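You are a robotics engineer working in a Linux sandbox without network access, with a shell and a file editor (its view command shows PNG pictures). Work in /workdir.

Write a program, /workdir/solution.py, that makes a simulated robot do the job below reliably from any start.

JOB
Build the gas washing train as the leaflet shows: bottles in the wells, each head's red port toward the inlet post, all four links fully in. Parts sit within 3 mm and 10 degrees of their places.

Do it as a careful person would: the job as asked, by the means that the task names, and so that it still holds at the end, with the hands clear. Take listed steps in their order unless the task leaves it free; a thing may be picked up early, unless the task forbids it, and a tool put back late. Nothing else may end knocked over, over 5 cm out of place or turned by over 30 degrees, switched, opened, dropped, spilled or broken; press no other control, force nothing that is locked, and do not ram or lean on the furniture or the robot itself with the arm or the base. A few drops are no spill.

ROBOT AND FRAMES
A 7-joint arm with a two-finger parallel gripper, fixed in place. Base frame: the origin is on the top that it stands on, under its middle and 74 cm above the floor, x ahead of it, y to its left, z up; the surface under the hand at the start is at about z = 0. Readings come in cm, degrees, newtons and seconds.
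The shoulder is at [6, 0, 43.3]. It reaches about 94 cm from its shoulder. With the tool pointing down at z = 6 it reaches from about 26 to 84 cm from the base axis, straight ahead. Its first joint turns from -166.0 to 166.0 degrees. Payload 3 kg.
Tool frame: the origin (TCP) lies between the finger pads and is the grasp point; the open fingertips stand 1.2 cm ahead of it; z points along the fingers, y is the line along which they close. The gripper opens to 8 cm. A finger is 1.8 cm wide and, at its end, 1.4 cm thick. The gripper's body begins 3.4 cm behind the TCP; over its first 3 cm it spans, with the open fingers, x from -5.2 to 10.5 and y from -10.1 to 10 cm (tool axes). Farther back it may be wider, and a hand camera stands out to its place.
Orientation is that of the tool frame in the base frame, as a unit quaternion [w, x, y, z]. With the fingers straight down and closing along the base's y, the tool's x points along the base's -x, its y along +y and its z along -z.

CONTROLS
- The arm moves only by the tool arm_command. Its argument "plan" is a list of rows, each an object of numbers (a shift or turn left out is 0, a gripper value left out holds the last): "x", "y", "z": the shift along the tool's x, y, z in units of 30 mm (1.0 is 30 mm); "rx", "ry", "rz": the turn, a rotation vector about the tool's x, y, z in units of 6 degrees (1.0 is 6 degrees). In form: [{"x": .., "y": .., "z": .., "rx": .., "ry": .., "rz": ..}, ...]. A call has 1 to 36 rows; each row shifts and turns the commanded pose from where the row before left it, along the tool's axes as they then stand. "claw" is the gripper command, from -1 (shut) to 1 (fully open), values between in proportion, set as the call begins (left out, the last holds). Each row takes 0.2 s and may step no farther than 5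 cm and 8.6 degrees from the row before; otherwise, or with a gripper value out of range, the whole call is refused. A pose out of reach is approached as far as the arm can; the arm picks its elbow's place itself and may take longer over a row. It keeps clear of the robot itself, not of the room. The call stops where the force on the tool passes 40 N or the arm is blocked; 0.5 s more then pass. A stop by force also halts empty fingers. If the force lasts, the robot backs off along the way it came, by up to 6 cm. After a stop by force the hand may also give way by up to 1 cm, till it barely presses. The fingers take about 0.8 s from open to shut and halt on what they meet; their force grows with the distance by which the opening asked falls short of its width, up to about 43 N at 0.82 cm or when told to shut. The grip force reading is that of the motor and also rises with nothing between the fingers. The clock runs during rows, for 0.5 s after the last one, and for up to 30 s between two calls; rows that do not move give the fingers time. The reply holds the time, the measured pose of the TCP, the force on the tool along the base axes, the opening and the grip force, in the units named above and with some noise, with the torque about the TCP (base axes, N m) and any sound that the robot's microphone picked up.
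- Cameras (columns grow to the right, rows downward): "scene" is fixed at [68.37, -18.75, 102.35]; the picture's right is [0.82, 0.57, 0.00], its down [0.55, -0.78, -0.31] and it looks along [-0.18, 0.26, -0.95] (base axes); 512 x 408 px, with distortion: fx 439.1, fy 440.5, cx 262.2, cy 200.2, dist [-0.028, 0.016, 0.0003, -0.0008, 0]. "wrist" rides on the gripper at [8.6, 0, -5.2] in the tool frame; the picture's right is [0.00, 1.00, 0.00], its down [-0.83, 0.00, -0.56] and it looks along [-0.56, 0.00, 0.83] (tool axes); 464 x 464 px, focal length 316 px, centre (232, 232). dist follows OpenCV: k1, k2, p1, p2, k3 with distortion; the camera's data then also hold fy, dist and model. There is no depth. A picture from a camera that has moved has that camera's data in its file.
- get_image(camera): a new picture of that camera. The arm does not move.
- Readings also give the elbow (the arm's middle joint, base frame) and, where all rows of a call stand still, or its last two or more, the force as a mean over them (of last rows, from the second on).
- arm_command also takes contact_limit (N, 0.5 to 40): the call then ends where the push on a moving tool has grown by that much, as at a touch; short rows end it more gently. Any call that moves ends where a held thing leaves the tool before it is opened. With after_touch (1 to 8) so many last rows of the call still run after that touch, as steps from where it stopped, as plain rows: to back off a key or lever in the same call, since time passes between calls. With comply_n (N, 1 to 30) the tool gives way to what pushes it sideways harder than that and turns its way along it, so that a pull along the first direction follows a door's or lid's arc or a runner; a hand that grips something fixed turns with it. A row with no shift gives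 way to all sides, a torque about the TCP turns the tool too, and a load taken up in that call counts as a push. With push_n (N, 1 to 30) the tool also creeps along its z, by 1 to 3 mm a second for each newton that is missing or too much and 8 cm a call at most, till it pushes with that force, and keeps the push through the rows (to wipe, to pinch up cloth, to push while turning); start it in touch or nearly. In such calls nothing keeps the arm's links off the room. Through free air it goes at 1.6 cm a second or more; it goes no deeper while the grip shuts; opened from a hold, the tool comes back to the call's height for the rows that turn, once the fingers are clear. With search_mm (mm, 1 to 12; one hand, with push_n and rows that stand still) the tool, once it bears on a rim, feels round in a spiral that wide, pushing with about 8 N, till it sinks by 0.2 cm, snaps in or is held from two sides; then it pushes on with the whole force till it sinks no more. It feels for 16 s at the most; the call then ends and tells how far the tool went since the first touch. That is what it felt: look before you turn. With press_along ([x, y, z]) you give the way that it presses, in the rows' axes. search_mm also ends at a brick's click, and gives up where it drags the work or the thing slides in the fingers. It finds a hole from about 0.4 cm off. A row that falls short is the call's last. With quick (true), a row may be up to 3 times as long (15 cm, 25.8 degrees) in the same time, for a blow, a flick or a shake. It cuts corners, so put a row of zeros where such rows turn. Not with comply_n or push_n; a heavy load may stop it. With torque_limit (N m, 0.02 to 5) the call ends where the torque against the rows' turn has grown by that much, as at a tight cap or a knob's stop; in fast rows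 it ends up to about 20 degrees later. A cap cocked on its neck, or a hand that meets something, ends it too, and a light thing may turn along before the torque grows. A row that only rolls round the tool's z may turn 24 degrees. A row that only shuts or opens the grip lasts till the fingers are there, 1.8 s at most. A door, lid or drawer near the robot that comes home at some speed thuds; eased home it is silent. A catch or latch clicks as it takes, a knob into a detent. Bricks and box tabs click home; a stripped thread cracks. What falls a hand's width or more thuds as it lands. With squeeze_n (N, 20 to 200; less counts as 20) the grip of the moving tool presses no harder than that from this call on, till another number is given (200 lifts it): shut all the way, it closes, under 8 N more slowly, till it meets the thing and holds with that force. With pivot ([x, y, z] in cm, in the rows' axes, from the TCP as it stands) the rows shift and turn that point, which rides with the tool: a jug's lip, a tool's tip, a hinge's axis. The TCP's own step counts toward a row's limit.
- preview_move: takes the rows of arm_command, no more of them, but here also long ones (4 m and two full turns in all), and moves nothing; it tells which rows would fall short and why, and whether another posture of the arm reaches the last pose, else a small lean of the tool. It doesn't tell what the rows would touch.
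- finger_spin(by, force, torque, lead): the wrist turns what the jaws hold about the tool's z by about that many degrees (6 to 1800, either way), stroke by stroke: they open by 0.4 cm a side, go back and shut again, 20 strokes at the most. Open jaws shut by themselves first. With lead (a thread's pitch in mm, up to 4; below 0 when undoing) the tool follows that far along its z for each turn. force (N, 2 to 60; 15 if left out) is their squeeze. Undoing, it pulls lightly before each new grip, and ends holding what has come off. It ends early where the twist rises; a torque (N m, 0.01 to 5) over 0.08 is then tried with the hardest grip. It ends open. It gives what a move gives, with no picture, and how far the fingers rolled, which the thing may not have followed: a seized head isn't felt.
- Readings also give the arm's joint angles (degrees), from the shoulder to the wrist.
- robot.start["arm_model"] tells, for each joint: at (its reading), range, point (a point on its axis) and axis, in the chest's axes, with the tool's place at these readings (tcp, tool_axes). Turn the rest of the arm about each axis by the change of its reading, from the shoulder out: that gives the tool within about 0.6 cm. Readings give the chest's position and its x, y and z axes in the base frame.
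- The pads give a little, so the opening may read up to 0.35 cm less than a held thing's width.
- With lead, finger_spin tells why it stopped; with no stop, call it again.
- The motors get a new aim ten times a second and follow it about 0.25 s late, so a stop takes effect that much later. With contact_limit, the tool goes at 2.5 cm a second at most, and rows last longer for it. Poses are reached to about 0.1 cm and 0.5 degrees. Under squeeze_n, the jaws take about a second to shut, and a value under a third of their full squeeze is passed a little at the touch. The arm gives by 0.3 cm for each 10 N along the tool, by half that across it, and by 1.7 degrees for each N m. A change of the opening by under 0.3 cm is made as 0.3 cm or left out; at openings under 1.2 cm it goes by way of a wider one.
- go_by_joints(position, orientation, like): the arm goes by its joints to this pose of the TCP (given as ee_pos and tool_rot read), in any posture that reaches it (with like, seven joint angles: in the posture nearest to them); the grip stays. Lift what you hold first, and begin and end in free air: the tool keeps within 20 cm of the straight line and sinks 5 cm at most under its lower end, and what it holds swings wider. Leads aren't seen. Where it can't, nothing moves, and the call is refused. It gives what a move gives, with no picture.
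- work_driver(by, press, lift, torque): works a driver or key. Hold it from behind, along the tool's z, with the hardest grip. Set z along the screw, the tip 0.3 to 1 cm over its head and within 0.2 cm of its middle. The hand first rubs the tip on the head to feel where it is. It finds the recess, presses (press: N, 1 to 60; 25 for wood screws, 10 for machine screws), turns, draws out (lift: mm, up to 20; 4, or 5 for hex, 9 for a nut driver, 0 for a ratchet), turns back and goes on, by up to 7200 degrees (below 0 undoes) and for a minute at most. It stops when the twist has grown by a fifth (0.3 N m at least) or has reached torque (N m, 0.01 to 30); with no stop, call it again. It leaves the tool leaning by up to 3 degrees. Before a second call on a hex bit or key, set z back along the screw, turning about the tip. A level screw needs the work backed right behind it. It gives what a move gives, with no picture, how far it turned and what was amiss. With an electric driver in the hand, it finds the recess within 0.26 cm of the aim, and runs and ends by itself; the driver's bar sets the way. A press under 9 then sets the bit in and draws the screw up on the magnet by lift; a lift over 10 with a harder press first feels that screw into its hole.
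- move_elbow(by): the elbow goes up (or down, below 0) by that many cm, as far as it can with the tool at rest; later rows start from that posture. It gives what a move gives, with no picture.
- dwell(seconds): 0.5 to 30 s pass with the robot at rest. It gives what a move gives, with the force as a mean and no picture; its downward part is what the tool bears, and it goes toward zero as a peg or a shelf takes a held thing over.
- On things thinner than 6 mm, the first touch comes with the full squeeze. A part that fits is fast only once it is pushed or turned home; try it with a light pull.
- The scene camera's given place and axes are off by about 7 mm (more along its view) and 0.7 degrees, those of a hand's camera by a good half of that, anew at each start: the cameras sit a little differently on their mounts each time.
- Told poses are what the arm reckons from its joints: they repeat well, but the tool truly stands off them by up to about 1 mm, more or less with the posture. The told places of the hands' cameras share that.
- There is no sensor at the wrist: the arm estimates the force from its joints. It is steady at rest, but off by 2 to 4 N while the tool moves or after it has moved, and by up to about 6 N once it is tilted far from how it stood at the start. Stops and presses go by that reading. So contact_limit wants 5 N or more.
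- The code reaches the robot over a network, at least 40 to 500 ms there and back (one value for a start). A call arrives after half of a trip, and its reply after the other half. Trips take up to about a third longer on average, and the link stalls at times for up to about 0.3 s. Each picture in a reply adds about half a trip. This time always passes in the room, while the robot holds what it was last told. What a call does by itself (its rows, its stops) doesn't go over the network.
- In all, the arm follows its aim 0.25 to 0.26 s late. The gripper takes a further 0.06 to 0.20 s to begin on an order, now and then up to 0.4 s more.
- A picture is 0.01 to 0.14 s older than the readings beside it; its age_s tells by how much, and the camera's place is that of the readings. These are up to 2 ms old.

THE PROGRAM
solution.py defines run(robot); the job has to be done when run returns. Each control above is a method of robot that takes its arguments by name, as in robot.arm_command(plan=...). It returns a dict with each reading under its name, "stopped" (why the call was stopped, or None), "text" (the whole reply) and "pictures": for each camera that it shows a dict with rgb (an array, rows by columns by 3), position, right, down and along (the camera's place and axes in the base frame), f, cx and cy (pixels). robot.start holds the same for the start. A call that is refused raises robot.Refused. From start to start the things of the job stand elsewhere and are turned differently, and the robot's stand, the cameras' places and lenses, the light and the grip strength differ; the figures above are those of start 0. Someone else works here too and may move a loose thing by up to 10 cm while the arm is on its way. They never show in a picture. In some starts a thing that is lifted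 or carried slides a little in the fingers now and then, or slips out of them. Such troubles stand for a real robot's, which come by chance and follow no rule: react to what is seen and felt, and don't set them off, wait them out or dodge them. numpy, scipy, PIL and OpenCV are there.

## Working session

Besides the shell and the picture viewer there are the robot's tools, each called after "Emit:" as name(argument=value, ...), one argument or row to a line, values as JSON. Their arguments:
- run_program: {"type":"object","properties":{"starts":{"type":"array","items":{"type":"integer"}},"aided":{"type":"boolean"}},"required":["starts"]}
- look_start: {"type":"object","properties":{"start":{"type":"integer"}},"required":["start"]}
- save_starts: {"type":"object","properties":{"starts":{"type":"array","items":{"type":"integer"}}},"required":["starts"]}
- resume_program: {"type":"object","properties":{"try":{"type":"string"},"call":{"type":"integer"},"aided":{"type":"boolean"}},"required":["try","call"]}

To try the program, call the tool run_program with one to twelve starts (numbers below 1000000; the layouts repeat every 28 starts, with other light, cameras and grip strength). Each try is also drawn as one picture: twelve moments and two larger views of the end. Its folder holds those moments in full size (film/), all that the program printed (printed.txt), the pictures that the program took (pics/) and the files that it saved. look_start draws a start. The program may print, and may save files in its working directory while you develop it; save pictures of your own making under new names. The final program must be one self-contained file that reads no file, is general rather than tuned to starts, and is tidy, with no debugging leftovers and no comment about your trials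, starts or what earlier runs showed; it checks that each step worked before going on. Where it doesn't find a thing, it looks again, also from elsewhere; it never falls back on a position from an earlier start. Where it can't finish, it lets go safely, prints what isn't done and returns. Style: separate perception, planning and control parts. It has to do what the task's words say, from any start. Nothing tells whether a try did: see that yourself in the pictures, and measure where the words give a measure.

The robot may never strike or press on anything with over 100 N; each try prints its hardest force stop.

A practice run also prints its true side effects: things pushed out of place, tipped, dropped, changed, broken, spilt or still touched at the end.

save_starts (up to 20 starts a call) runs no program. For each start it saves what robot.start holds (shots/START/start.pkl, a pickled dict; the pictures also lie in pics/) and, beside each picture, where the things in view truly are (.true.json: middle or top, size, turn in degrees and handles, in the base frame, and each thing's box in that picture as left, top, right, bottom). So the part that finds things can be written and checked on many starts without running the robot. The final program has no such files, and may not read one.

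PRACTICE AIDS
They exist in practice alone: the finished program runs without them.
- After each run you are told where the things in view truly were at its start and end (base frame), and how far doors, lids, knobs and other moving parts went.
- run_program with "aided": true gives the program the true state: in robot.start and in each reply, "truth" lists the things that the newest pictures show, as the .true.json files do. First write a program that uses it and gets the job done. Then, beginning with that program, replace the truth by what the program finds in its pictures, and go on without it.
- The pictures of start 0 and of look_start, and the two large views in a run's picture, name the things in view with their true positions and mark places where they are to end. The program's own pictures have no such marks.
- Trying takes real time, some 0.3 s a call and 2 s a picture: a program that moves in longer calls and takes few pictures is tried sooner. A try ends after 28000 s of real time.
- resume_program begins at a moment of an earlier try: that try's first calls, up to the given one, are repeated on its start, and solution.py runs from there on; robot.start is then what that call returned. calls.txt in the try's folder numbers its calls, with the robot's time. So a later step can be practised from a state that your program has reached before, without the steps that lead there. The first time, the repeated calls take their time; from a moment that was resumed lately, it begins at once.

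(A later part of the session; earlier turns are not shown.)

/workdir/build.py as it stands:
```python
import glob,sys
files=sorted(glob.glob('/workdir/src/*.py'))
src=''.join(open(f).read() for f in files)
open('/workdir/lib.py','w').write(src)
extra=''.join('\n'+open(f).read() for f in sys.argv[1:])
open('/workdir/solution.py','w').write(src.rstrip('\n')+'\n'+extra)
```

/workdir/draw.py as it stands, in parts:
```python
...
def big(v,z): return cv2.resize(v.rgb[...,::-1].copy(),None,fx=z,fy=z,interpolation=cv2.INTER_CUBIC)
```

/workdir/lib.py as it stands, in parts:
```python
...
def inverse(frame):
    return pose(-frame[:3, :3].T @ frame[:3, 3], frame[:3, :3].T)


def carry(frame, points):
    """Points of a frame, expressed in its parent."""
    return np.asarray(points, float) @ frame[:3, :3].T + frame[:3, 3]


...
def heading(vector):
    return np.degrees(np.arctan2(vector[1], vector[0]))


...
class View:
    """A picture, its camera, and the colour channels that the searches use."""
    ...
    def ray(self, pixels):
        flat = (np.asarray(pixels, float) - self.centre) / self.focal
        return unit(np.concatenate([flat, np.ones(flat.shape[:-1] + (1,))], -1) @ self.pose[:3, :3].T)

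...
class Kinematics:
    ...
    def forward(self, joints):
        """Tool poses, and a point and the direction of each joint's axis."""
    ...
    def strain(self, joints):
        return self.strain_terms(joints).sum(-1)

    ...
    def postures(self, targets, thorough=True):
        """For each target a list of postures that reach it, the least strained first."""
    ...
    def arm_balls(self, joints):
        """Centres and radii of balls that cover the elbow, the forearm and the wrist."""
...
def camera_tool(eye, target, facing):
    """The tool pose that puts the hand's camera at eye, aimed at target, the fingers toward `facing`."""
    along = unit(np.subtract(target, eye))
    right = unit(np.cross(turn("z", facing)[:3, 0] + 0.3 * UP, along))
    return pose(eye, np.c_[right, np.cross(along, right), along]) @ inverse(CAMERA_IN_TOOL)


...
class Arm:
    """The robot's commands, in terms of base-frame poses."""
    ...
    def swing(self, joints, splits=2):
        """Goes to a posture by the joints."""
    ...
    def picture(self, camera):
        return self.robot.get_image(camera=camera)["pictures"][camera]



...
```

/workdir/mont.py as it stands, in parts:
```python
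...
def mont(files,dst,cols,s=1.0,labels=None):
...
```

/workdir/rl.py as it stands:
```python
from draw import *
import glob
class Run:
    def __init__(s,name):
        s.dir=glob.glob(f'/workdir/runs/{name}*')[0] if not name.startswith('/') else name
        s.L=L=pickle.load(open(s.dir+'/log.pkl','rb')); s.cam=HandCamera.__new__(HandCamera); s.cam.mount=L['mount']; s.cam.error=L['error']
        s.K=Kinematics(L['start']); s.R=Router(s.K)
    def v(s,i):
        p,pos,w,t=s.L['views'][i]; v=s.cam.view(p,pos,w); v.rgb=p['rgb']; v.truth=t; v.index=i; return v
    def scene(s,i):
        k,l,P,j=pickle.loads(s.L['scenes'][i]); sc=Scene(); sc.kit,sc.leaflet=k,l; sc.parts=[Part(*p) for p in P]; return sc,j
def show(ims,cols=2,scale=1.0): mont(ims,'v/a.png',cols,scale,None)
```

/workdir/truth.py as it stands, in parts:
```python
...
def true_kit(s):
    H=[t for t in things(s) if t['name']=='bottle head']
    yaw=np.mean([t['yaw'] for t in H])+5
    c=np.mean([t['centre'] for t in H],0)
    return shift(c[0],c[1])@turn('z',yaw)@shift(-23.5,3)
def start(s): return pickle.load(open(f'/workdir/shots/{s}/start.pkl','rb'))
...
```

```bash
cd /workdir && grep -v "level$" runs/012_start4/dev.txt | cut -c1-170 | awk '/TROUBLE/{for(i=NR-6;i<NR;i++) if(i>last) print L[i]; print; last=NR} {L[NR]=$0}'; echo; grep -v "level$" runs/012_start4/dev.txt | tail -62 | head -42 | cut -c1-170
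```

```text
  24.1 #15   POSTURE [16, 0, 2, 137, 14, 78, 9] got [7, 0, 12, 137, 14, 78, 9]
  40.1 #28 STOCK 13 views; missing []
  40.1 #28 MOVE 0 link (-0.09 -7.31 1.00 t0.0 y26.0) PARK (-6.00 -7.50 1.00 t0.0 y90.0) w1.3 lean 0/0 cost 0.0 0.8 1.0 cpu 1
  53.7 #31   confirm v13 link [0.79 0.25] d [-0.01 -0.    0.  ] (-0.10 -7.31 1.00 t0.0 y26.7) ERR[-0.05 -0.05  0.03] tt0
  55.8 #33   confirm v14 link [0.79 0.12] d [0.04 0.03 0.  ] (-0.06 -7.28 1.00 t0.0 y26.0) ERR[-0.01 -0.02  0.03] tt0
  67.0 #39   stop: the held thing left the tool; the commanded pose is now the measured one F [0.3, -0.9, 0.1] w 0.0
  67.0 #39 TROUBLE a move was stopped: the held thing left the tool; the commanded pose is now the measured one
  67.0 #39   forget link (-6.01 -7.46 10.98 t0.3 y89.4)
  67.0 #39 TROUBLE the link is not in the fingers
  75.4 #46 MOVE 1 link (8.31 10.50 1.00 t0.0 y22.2) PARK (12.00 9.50 1.00 t0.0 y-150.0) w1.3 lean 0/0 cost 0.0 0.2 0.2 cpu 1
  80.0 #49   confirm v18 link [0.79 0.5 ] d [0.03 0.01 0.  ] (8.34 10.51 1.00 t0.0 y23.2) ERR[-0.01 -0.03  0.03] tt0
  82.1 #51   confirm v19 link [0.79 0.38] d [-0.05  0.03  0.  ] (8.29 10.54 1.00 t0.0 y22.2) ERR[-0.07  0.    0.03] tt0
  90.0 #57   held v20 NONE
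  91.7 #58   stop: stopped in row 3: the held thing left the tool; the commanded pose is now the measured one F [0.4, -0.6, 1.0] w 0.0
  91.7 #58   forget link (11.99 9.57 5.94 t0.0 y-149.9)
  91.7 #58 TROUBLE the link is not in the fingers
 331.2 #211   seat at (5.61 0.00 12.80 t0.0 y-0.0)
 335.8 #215   held v59 [0.5  0.23] d [ 0.04  0.   -0.02] rot [ 0.  -1.7  0. ] ERR[ 0.81 -0.57  0.05] tt12 w 3.32
 338.3 #217   stop: stopped in row 3: the force on the tool passed its limit at 45 N (the readings are from af F [-1.7, 1.1, 5.2] w 3.33
 355.2 #218   FEEL [65.19  8.81 15.69]
 356.4 #219   stop: stopped in row 2: the force on the tool changed by as much as was asked; the commanded pos F [-2.8, 1.4, 5.0] w 3.33
 356.4 #219   home False off [ 0.45 -0.21  3.6 ] F [-2.8  1.4  5. ]
 358.3 #220 TROUBLE the head did not go in
 362.5 #221   stop: stopped in row 17: the force on the tool changed by as much as was asked; the commanded po F [0.5, -1.2, 1.4] w 3.33
 362.5 #221   forget head (5.92 0.09 16.28 t1.3 y-0.0)
 386.2 #240   POSTURE [38, -3, -2, 139, -10, 75, -21] got [30, -3, 6, 139, -10, 75, -21]
 392.6 #244   POSTURE [-1, -2, -4, 140, -18, 78, -29] got [9, -2, -14, 140, -19, 78, -29]
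 401.5 #252   POSTURE [37, 49, -10, 59, -27, 68, -75] got [53, 11, -4, 113, -14, 80, -41]
 404.0 #253   stop: the arm was blocked; the commanded pose is now the measured one F [0.7, 0.0, 0.1] w 4.53
 404.0 #253 TROUBLE a move was stopped: the arm was blocked; the commanded pose is now the measured one

 207.5 #129   confirm v38 bottle [0.88 0.  ] d [-0.13  0.08  0.  ] (-5.62 0.03 2.20 t0.0 y151.5) ERR[-0.07 -0.01  0.08] tt0
 207.5 #129 MOVE 5 bottle (-18.82 11.00 1.00 t0.0 y13.8) SEAT (0.00 0.00 2.20 t0.0 y150.0) w3.2 lean 0/0 cost 0.0 0.2 0.1 cpu 1
 211.6 #132   confirm v39 bottle [0.86 0.  ] d [-0.   -0.06  0.  ] (-18.82 10.94 1.00 t0.0 y12.8) ERR[-0.08 -0.01  0.08] tt0
 213.5 #134   confirm v40 bottle [0.87 0.  ] d [0.03 0.02 0.  ] (-18.80 10.96 1.00 t0.0 y7.5) ERR[-0.05  0.02  0.08] tt0
 223.7 #141   held v41 [0.57 0.36] d [ 0.01 -0.    0.06] rot [-0.    0.16 -0.  ] ERR[-0.09  0.07  0.02] tt0 w 3.16
 223.7 #141    ring [ 0.1  -0.08  0.  ]
 223.7 #141   seat at (0.10 -0.08 2.20 t0.0 y150.0)
 227.1 #144   held v42 [0.64 0.58] d [-0.06  0.01  0.08] rot [ 0.    0.07 -0.  ] ERR[-0.1   0.06 -0.06] tt0 w 3.16
 231.1 #146   stop: stopped in row 9: the force on the tool changed by as much as was asked; the commanded pos F [-0.9, -1.2, 1.1] w 3.16
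 231.1 #146   home True off [-0.06  0.09 -0.1 ] F [-0.9 -1.2  1.1]
 234.8 #149   confirm v43 bottle [0.86 0.  ] d [-0.09  0.09  0.  ] (0.01 0.01 2.20 t0.0 y146.7) ERR[-0.04 -0.03  0.08] tt0
 234.8 #149 MOVE 6 head (23.51 0.13 11.40 t0.0 y14.0) SEAT (11.20 0.00 12.80 t0.0 y-0.0) w3.4 lean 0/0 cost 0.0 2.0 0.7 cpu 1
 241.1 #152   confirm v44 head [0.83 0.71] d [ 0.06 -0.06  0.  ] (23.57 0.07 11.40 t0.0 y13.9) ERR[ 0.02 -0.07  0.08] tt0
 243.2 #154   confirm v45 head [0.83 0.61] d [-0.04  0.06  0.  ] (23.53 0.13 11.40 t0.0 y14.5) ERR[-0.02 -0.01  0.08] tt0
 252.2 #160   held v46 [0.83 0.26] d [ 0.1  -0.01 -0.04] rot [ 0.   -0.16 -0.  ] ERR[-0.01  0.03  0.09] tt0 w 3.31
 252.2 #160   confirm v46 bottle [0.85 0.  ] d [ 0.03 -0.02  0.  ] (11.17 0.05 2.20 t0.0 y146.3) ERR[-0.08  0.02  0.08] tt0
 252.2 #160   seat at (11.17 0.05 12.80 t0.0 y-0.0)
 256.8 #164   held v47 [0.83 0.26] d [ 0.05 -0.   -0.03] rot [ 0.    0.17 -0.  ] ERR[ 0.1  -0.05  0.18] tt0 w 3.31
 260.2 #166   stop: stopped in row 6: the force on the tool changed by as much as was asked; the commanded pos F [-0.7, -1.9, 2.2] w 3.31
 260.2 #166   home True off [ 0.08 -0.01  0.07] F [-0.7 -1.9  2.2]
 263.3 #169   confirm v48 head [0.83 0.55] d [-0. -0.  0.] (11.17 0.05 12.80 t0.0 y-0.0) ERR[0.02 0.01 0.08] tt0
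 263.3 #169 MOVE 7 head (23.13 -6.34 11.40 t0.0 y-71.4) SEAT (5.60 -0.00 12.80 t0.0 y-0.0) w3.4 lean 0/0 cost 0.0 2.0 0.8 cpu 1
 268.6 #172   confirm v49 head [0.83 0.08] d [-0.04 -0.01  0.  ] (23.09 -6.34 11.40 t0.0 y-74.3) ERR[-0.46 -0.28  0.08] tt0
 270.5 #174   confirm v50 head [0.83 0.11] d [0.   0.01 0.  ] (23.10 -6.33 11.40 t0.0 y-77.0) ERR[-0.46 -0.27  0.08] tt0
 280.9 #181   held v51 [0.52 0.06] d [ 0.1   0.05 -0.02] rot [-0.   -0.31 -0.  ] ERR[ 0.14 -0.57  0.03] tt2 w 3.3
 280.9 #181   confirm v51 bottle [0.85 0.  ] d [0.05 0.03 0.  ] (5.69 -0.00 2.20 t0.0 y179.5) ERR[-0.06  0.06  0.08] tt0
 280.9 #181   seat at (5.69 -0.00 12.80 t0.0 y-0.0)
 285.4 #185   held v52 [0.8  0.06] d [ 0.12  0.04 -0.06] rot [-0.   -0.18 -0.  ] ERR[ 0.16 -0.65  0.1 ] tt2 w 3.3
 288.2 #187   stop: stopped in row 4: the force on the tool changed by as much as was asked; the commanded pos F [-1.3, -0.5, 1.4] w 3.3
 301.4 #188   stop: stopped in row 5: it sank and bears again, or is held from two sides; the commanded pose i F [-0.3, -1.2, 1.2] w 3.29
 301.4 #188   FEEL [65.13  8.37 12.54]
 302.7 #189   stop: stopped in row 2: the force on the tool changed by as much as was asked; the commanded pos F [0.3, -0.3, 1.8] w 3.29
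 302.7 #189   home True off [ 0.09 -0.61  0.09] F [ 0.3 -0.3  1.8]
 305.8 #192   confirm v53 head [0.83 0.55] d [-0.09  0.02  0.  ] (5.60 0.02 12.80 t0.0 y31.0) ERR[ 0.05 -0.02  0.08] tt0
 305.8 #192 MOVE 8 head (23.53 6.37 11.40 t0.0 y-19.4) SEAT (5.60 -0.00 12.80 t0.0 y-0.0) w3.4 lean 0/0 cost 0.0 2.0 1.2 cpu 1
 311.6 #195   confirm v54 head [0.83 0.61] d [ 0.04 -0.11  0.  ] (23.58 6.27 11.40 t0.0 y-21.7) ERR[ 0.02 -0.07  0.08] tt0
 313.7 #197   confirm v55 head [0.83 0.34] d [-0.03  0.09  0.  ] (23.54 6.36 11.40 t0.0 y-20.8) ERR[-0.01  0.02  0.08] tt0
 323.1 #203   held v56 [0.83 0.23] d [ 0.1  -0.01 -0.02] rot [-0.   -0.03 -0.  ] ERR[0.01 0.01 0.2 ] tt0 w 3.31
 323.1 #203   confirm v56 bottle [0.69 0.  ] d [-0.11  0.11  0.  ] (5.59 0.11 2.20 t0.0 y179.5) ERR[-0.07  0.07  0.08] tt0
 323.1 #203   seat at (5.59 0.11 12.80 t0.0 y-0.0)
 325.8 #205   stop: stopped in row 2: the force on the tool changed by as much as was asked; the commanded pos F [-0.3, -1.1, 1.3] w 3.31
 327.1 #207   held v57 [0.83 0.23] d [ 0.11 -0.02 -0.08] rot [ 0.   -2.97  0.  ] ERR[ 0.25 -0.06  0.11] tt5 w 3.31
```

View /workdir/runs/012_start4/film.png

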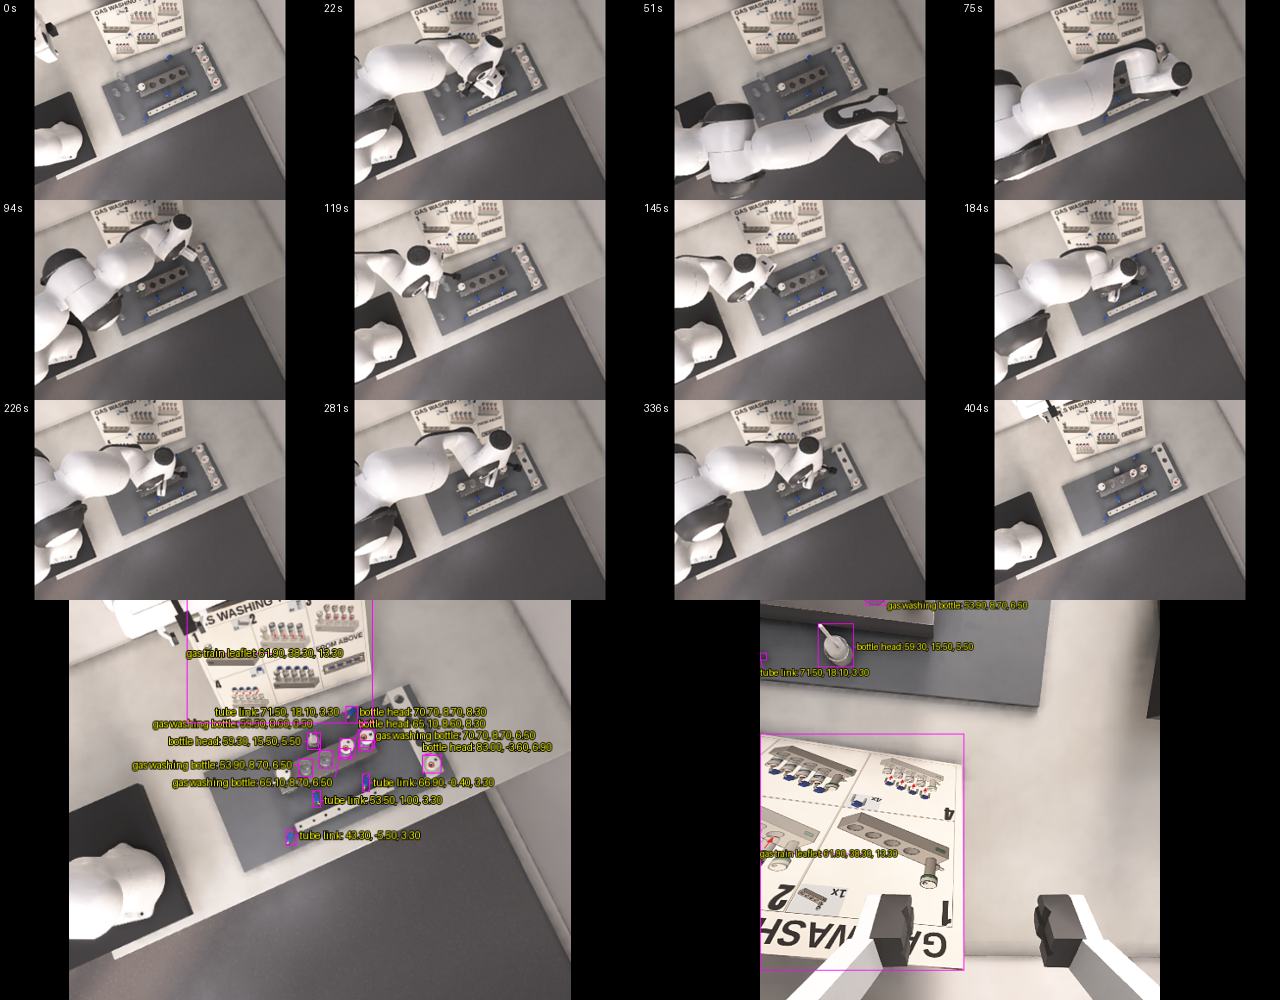

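```bash
cd /workdir && cat > t1.py <<'E'
from rl import *
r=Run('012_start4')
a,b=np.array([53, 11, -4, 113, -14, 80, -41.]),np.array([37, 49, -10, 59, -27, 68, -75.])
for q in (a,b):
    T,P,A=r.K.forward(q); print(T[0][:3,3],T[0][:3,2],T[0][:3,0],'elbow',P[0,3],'wrist',P[0,5])
n=len(r.L['views']); print(n,[r.L['views'][i][1] for i in range(n-4,n)])
ims=[cv2.imread(r.dir+'/film/11_404s.png')]+[big(r.v(i),1) for i in range(n-3,n)]
print([i.shape for i in ims])
show(ims,2)
E
python3 t1.py; tail -4 runs/012_start4/calls.txt
```

```text
[42.62 35.09 36.2 ] [-0.07 -0.46 -0.89] [ 0.11 -0.89  0.45] elbow [14.94 10.91 72.77] wrist [38.99 38.31 58.16]
[78.38 33.01 37.04] [ 0.36 -0.41 -0.84] [ 0.32 -0.79  0.52] elbow [30.16 16.4  57.92] wrist [64.15 35.75 54.23]
75 [array([39.85, -8.73, 30.67]), array([27.67,  0.67, 35.36]), array([27.58, 21.08, 35.54]), array([38.38, 34.65, 36.48])]
[(400, 640, 3), (464, 464, 3), (464, 464, 3), (464, 464, 3)]
250 399.5 s get_image
251 401.5 s go_by_joints
252 401.7 s get_image
253 404.0 s go_by_joints
```

View /workdir/v/a.png

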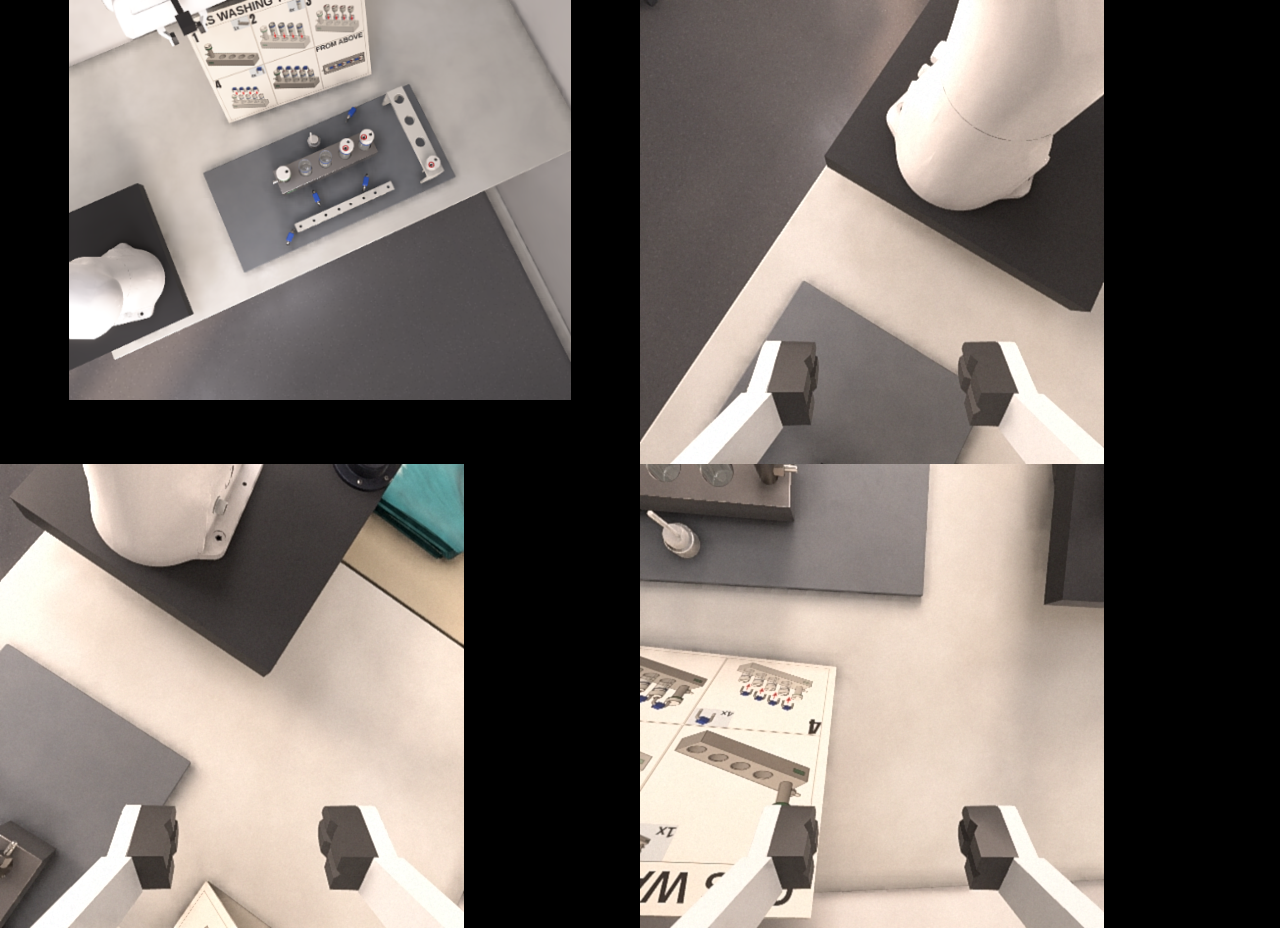

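```bash
cd /workdir && cat > t1.py <<'E'
from rl import *
S=(2,9,10,13,16,20,22,26,12)
ims=[cv2.resize(start(s)['pictures']['scene']['rgb'][...,::-1].copy(),(480,360)) for s in S]
mont(ims,'v/a.png',3,1.0,[str(s) for s in S])
for s in S: print(s,start(s)['pictures']['scene']['position'])
E
python3 t1.py
```

```text
2 [108.9  -31.19  86.1 ]
9 [105.78  46.64  69.67]
10 [ 51.93 -30.56  99.98]
13 [ 48.53 -32.96 136.2 ]
16 [ 58.28 -29.57 102.86]
20 [110.22 -43.85  62.31]
22 [ 86.63  18.45 126.66]
26 [114.7  -29.43  65.28]
12 [109.74 -26.16  76.49]
```

View /workdir/v/a.png

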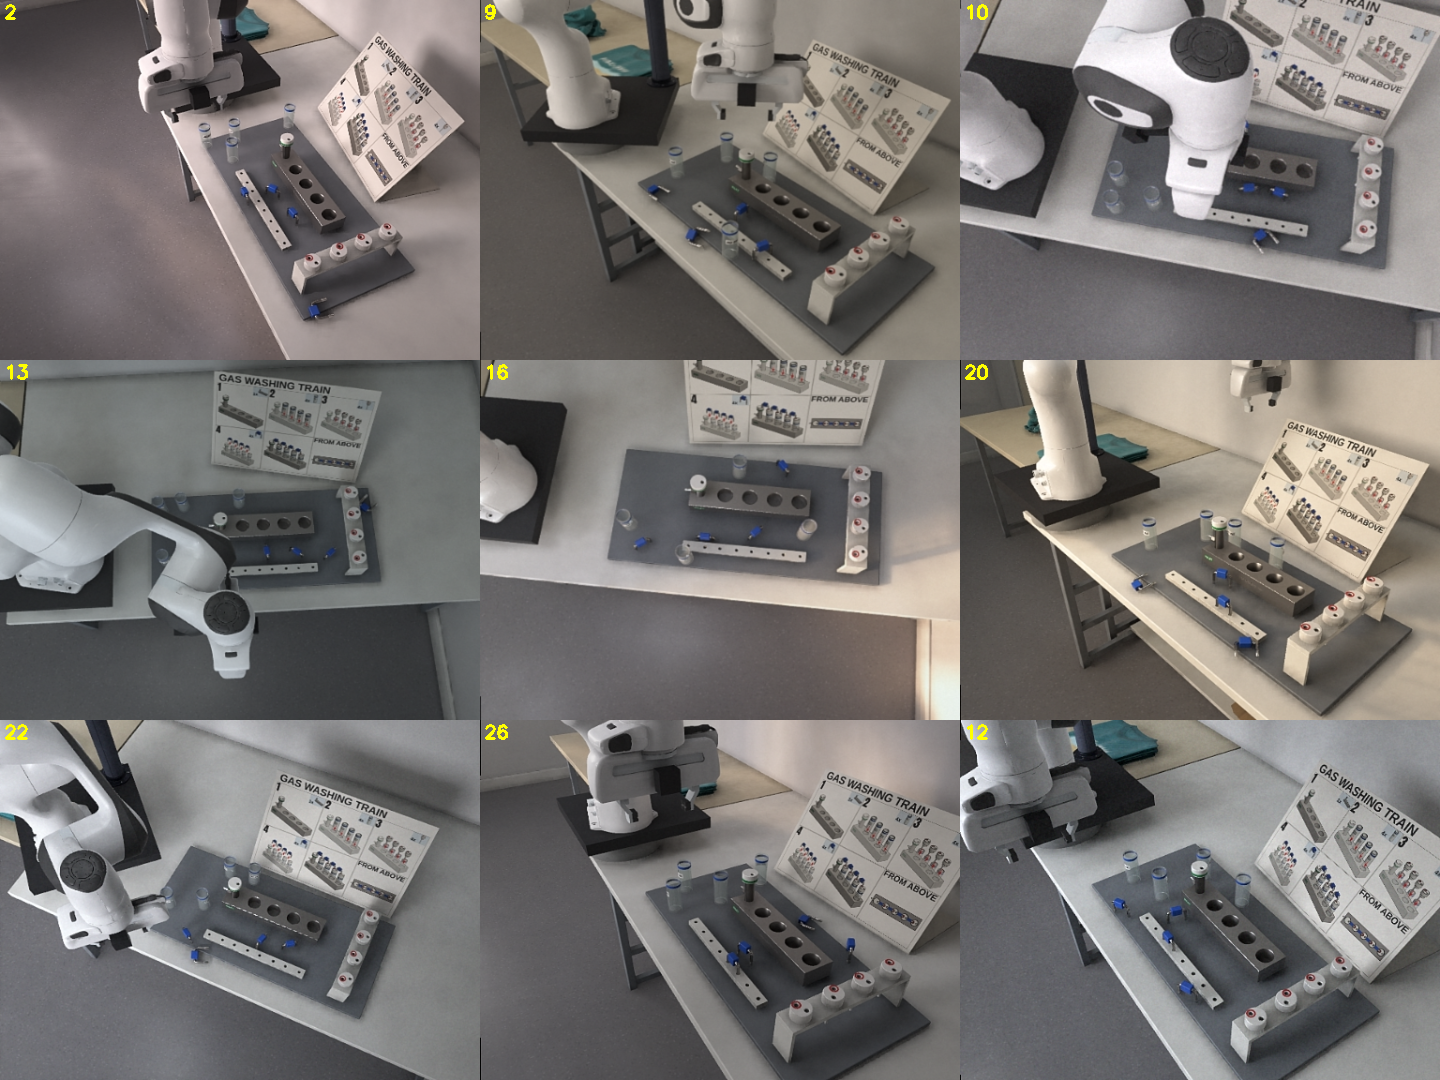

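```bash
cd /workdir && cat > exp6.py <<'E'
import pickle
def run(robot):
    arm=Arm(robot); log=[]
    for eye,target in (((50,-5,50),(50,60,62)),((35,-8,52),(75,60,62)),((60,-8,50),(130,10,55))):
        tools=np.array([camera_tool(eye,target,f) for f in range(0,360,30)])
        opts=[(arm.kinematics.strain(q)+np.abs(q-arm.joints).max()/150,q) for P in arm.kinematics.postures(tools) for q in P]
        opts=[o for o in opts if (arm.kinematics.arm_balls(o[1])[0][0][:,1]<15).all()]
        q=min(opts,key=lambda o:o[0])[1]
        try: arm.swing(q)
        except Trouble as e: print(e)
        log.append(dict(arm.picture('wrist')))
    pickle.dump(log,open('log.pkl','wb'))
E
python3 build.py exp6.py
```

```text
(no output)
```

Emit:
run_program(
  starts=[4],
  aided=true,
)

```text
start 4: the program ran to its end; ended at 9 s after 6 calls; force stops 0; side effects: none; picture: runs/013_start4/film.png
truly, at the start (base frame, cm): gas washing bottle middle [35.2, 12.5, 5.3], turned 106.0 degrees; bottle head middle [83.0, -3.6, 6.9], turned 25.0 degrees; tube link middle [43.3, -5.5, 3.3], turned -135.0 degrees; gas washing bottle middle [40.7, 19.6, 5.3], turned -70.0 degrees; bottle head middle [83.0, 2.6, 6.9], turned -40.0 degrees; tube link middle [59.4, 1.4, 3.3], turned -154.0 degrees; gas washing bottle middle [41.0, 12.9, 5.3], turned 107.0 degrees; bottle head middle [83.0, 8.8, 6.9], turned 15.0 degrees; tube link middle [66.9, -0.4, 3.3], turned -126.0 degrees; gas washing bottle middle [32.8, 0.2, 5.3], turned 0.0 degrees; bottle head middle [83.0, 15.0, 6.9], turned -20.0 degrees; tube link middle [67.8, 19.2, 3.3], turned -157.0 degrees
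truly, at the end (base frame, cm): gas washing bottle middle [35.2, 12.5, 5.3], turned 106.0 degrees; bottle head middle [83.0, -3.6, 6.9], turned 25.0 degrees; tube link middle [43.3, -5.5, 3.3], turned -135.0 degrees; gas washing bottle middle [40.7, 19.6, 5.3], turned -70.0 degrees; bottle head middle [83.0, 2.6, 6.9], turned -40.0 degrees; tube link middle [59.4, 1.4, 3.3], turned -154.0 degrees; gas washing bottle middle [41.0, 12.9, 5.3], turned 107.0 degrees; bottle head middle [83.0, 8.8, 6.9], turned 15.0 degrees; tube link middle [66.9, -0.4, 3.3], turned -126.0 degrees; gas washing bottle middle [32.8, 0.2, 5.3], turned 0.0 degrees; bottle head middle [83.0, 15.0, 6.9], turned -20.0 degrees; tube link middle [67.8, 19.2, 3.3], turned -157.0 degrees
```

```bash
cd /workdir; cat > t1.py <<'E'
from rl import *
L=pickle.load(open('runs/013_start4/log.pkl','rb'))
show([p['rgb'][...,::-1].copy() for p in L],3)
for p in L: print(p['position'],p['right'],p['down'],p['along'])
E
python3 t1.py
```

```text
[49.87 -4.98 49.96] [-0.23 -0.18  0.96] [ 0.97 -0.04  0.22] [-0.    0.98  0.18]
[34.92 -7.95 51.92] [-0.37  0.08  0.93] [ 0.78 -0.51  0.35] [0.5  0.85 0.13]
[59.91 -7.96 49.86] [-0.14  0.26  0.96] [ 0.23 -0.93  0.28] [0.96 0.25 0.07]
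```

View /workdir/v/a.png

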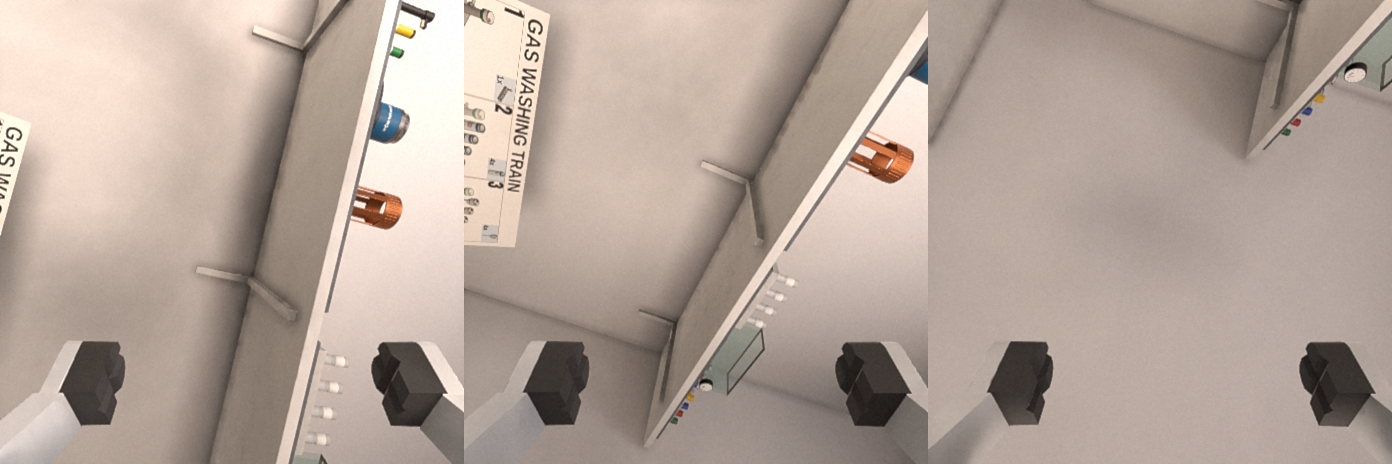

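```bash
cd /workdir && cat > t1.py <<'E'
from rl import *
L=pickle.load(open('runs/013_start4/log.pkl','rb')); V=[View(p) for p in L]
def tri(*obs):
    A=np.zeros((3,3)); b=np.zeros(3)
    for i,px in obs: d=V[i].ray(px); M=np.eye(3)-np.outer(d,d); A+=M; b+=M@V[i].eye
    return np.linalg.solve(A,b)
print('tip',tri((0,(297,320)),(1,(296,243))),'corner',tri((0,(248,280)),(1,(284,182))),'bottom',tri((0,(197,270)),(1,(238,163))),'far front',tri((1,(183,445)),(2,(321,157))))
print('kit',true_kit(4)[:3,3])
for s in range(28):
    try: k=true_kit(s); print(s,np.round(carry(inverse(k),[0,0,0])[:2]).tolist(),round(heading(k[:3,0])),end=' | ')
    except: pass
E
python3 t1.py
```

```text
tip [60.22 39.12 70.4 ] corner [59.74 66.1  69.41] bottom [59.91 66.49 57.26] far front [127.42  34.4   70.91]
kit [59.5  8.7  0. ]
0 [-60.0, -14.0] 0 | 1 [-54.0, -14.0] 0 | 2 [-54.0, -9.0] 0 | 3 [-59.0, -14.0] -45 | 4 [-60.0, -9.0] 0 | 5 [-60.0, -14.0] 0 | 6 [-60.0, -9.0] 0 | 7 [-59.0, -14.0] -45 | 8 [-60.0, -4.0] 45 | 9 [-59.0, -14.0] 45 | 10 [-54.0, -9.0] 0 | 11 [-60.0, -4.0] 45 | 12 [-60.0, -14.0] 0 | 13 [-54.0, -9.0] 0 | 14 [-54.0, -9.0] 0 | 15 [-59.0, -14.0] 45 | 16 [-60.0, -4.0] 0 | 17 [-60.0, -14.0] 0 | 18 [-54.0, -14.0] 0 | 19 [-59.0, -9.0] 45 | 20 [-60.0, -14.0] 0 | 21 [-60.0, -14.0] 0 | 22 [-60.0, -4.0] 45 | 23 [-60.0, -9.0] 0 | 24 [-54.0, -14.0] 0 | 25 [-60.0, -4.0] 45 | 26 [-60.0, -14.0] 0 | 27 [-60.0, -4.0] -45 | 
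```

```bash
cd /workdir
cat > t1.py <<'E'
from rl import *
r=Run('012_start4'); ims=[]
r2=Run('011_start4')
for v in (r2.v(20),r.v(20),r.v(41),r.v(46),r.v(57),r.v(59)):
    ims.append(big(v,1.0))
    print(v.index,[(t['name'][-6:],np.round(carry(inverse(v.tool),t['centre']),2).tolist(),t['tilt']) for t in v.truth if np.linalg.norm(np.subtract(t['centre'],v.tool[:3,3]))<6])
show(ims,3)
E
python3 t1.py; sed -n 34,41p runs/012_start4/calls.txt;sed -n 52,59p runs/012_start4/calls.txt
```

```text
20 [('e link', [0.04, -0.02, 1.42], 0)]
20 [('e link', [-0.02, 0.05, 1.59], 0)]
41 [('bottle', [0.12, -0.01, 2.93], 0)]
46 [('e head', [0.11, 0.01, 4.08], 0)]
57 [('e head', [-0.22, 0.11, 4.01], 5)]
59 [('e head', [-1.04, 0.09, 3.77], 12)]
34 57.2 s arm_command
35 59.1 s arm_command
36 60.6 s arm_command
37 62.7 s arm_command
38 63.9 s go_by_joints
39 67.0 s go_by_joints
40 68.3 s arm_command
41 70.3 s go_by_joints
52 83.4 s arm_command
53 85.3 s arm_command
54 86.8 s arm_command
55 88.8 s arm_command
56 90.0 s go_by_joints
57 90.2 s get_image
58 91.7 s arm_command
59 93.0 s arm_command
```

View /workdir/v/a.png

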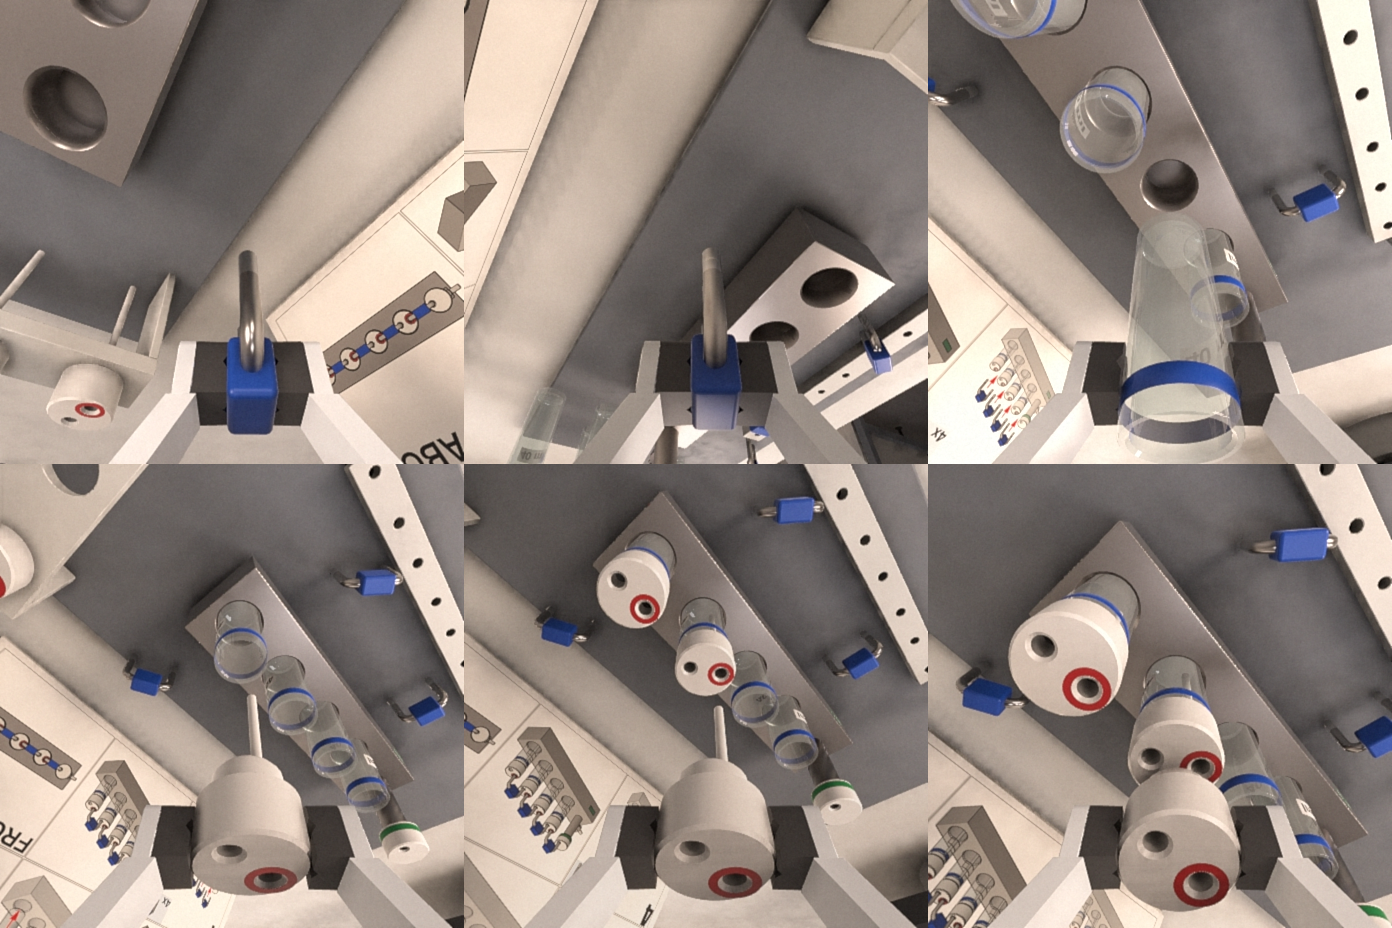

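```bash
cd /workdir && cat > exp6.py <<'E'
def run(robot):
    arm=Arm(robot)
    def go(q):
        q=np.array(q,float)
        try: arm.swing(q,0); print(q.round().tolist(),'ok',arm.joints.round().tolist())
        except Trouble as e: print(q.round().tolist(),e)
    a=np.array([-52,14,61,151,150,-25,69.]); b=np.array([8,38,0,103,0,39,-37.])
    go([0,10,0,130,0,50,0]); go([-52,0,61,141,150,-5,69.]); go(a); go(b); go((a+b)/2); go(b); go((a+3*b)/4); go(b)
E
python3 build.py exp6.py
```

```text
(no output)
```

Emit:
run_program(
  starts=[4],
  aided=true,
)

```text
start 4: the program ran to its end; ended at 22 s after 8 calls; force stops 0; side effects: none; picture: runs/014_start4/film.png
truly, at the start (base frame, cm): gas washing bottle middle [35.2, 12.5, 5.3], turned 106.0 degrees; bottle head middle [83.0, -3.6, 6.9], turned 25.0 degrees; tube link middle [43.3, -5.5, 3.3], turned -135.0 degrees; gas washing bottle middle [40.7, 19.6, 5.3], turned -70.0 degrees; bottle head middle [83.0, 2.6, 6.9], turned -40.0 degrees; tube link middle [59.4, 1.4, 3.3], turned -154.0 degrees; gas washing bottle middle [41.0, 12.9, 5.3], turned 107.0 degrees; bottle head middle [83.0, 8.8, 6.9], turned 15.0 degrees; tube link middle [66.9, -0.4, 3.3], turned -126.0 degrees; gas washing bottle middle [32.8, 0.2, 5.3], turned 0.0 degrees; bottle head middle [83.0, 15.0, 6.9], turned -20.0 degrees; tube link middle [67.8, 19.2, 3.3], turned -157.0 degrees
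truly, at the end (base frame, cm): gas washing bottle middle [35.2, 12.5, 5.3], turned 106.0 degrees; bottle head middle [83.0, -3.6, 6.9], turned 25.0 degrees; tube link middle [43.3, -5.5, 3.3], turned -135.0 degrees; bottle head middle [83.0, 2.6, 6.9], turned -40.0 degrees; tube link middle [59.4, 1.4, 3.3], turned -154.0 degrees; gas washing bottle middle [41.0, 12.9, 5.3], turned 107.0 degrees; bottle head middle [83.0, 8.8, 6.9], turned 15.0 degrees; tube link middle [66.9, -0.4, 3.3], turned -126.0 degrees; gas washing bottle middle [32.8, 0.2, 5.3], turned 0.0 degrees; bottle head middle [83.0, 15.0, 6.9], turned -20.0 degrees; tube link middle [67.8, 19.2, 3.3], turned -157.0 degrees; bottle block middle [59.0, 8.7, 6.9], turned 0.0 degrees; gas train kit board middle [59.5, 5.7, 4.7], turned 0.0 degrees; gas train leaflet middle [61.9, 38.3, 13.3], turned -4.0 degrees
[0.0, 10.0, 0.0, 130.0, 0.0, 50.0, 0.0] ok [0.0, 10.0, -0.0, 130.0, 0.0, 50.0, -0.0]
[-52.0, 0.0, 61.0, 141.0, 150.0, -5.0, 69.0] ok [-31.0, -0.0, 41.0, 141.0, 147.0, -5.0, 72.0]
[-52.0, 14.0, 61.0, 151.0, 150.0, -25.0, 69.0] ok [-54.0, 15.0, 64.0, 152.0, 148.0, -25.0, 72.0]
[8.0, 38.0, 0.0, 103.0, 0.0, 39.0, -37.0] ok [7.0, 38.0, 1.0, 103.0, -1.0, 39.0, -37.0]
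[-22.0, 26.0, 30.0, 127.0, 75.0, 7.0, 16.0] ok [-22.0, 26.0, 30.0, 127.0, 76.0, 7.0, 15.0]
[8.0, 38.0, 0.0, 103.0, 0.0, 39.0, -37.0] ok [6.0, 38.0, 2.0, 103.0, -2.0, 39.0, -36.0]
[-7.0, 32.0, 15.0, 115.0, 38.0, 23.0, -10.0] ok [-7.0, 32.0, 16.0, 115.0, 38.0, 23.0, -11.0]
[8.0, 38.0, 0.0, 103.0, 0.0, 39.0, -37.0] ok [7.0, 38.0, 0.0, 103.0, -0.0, 39.0, -37.0]
```

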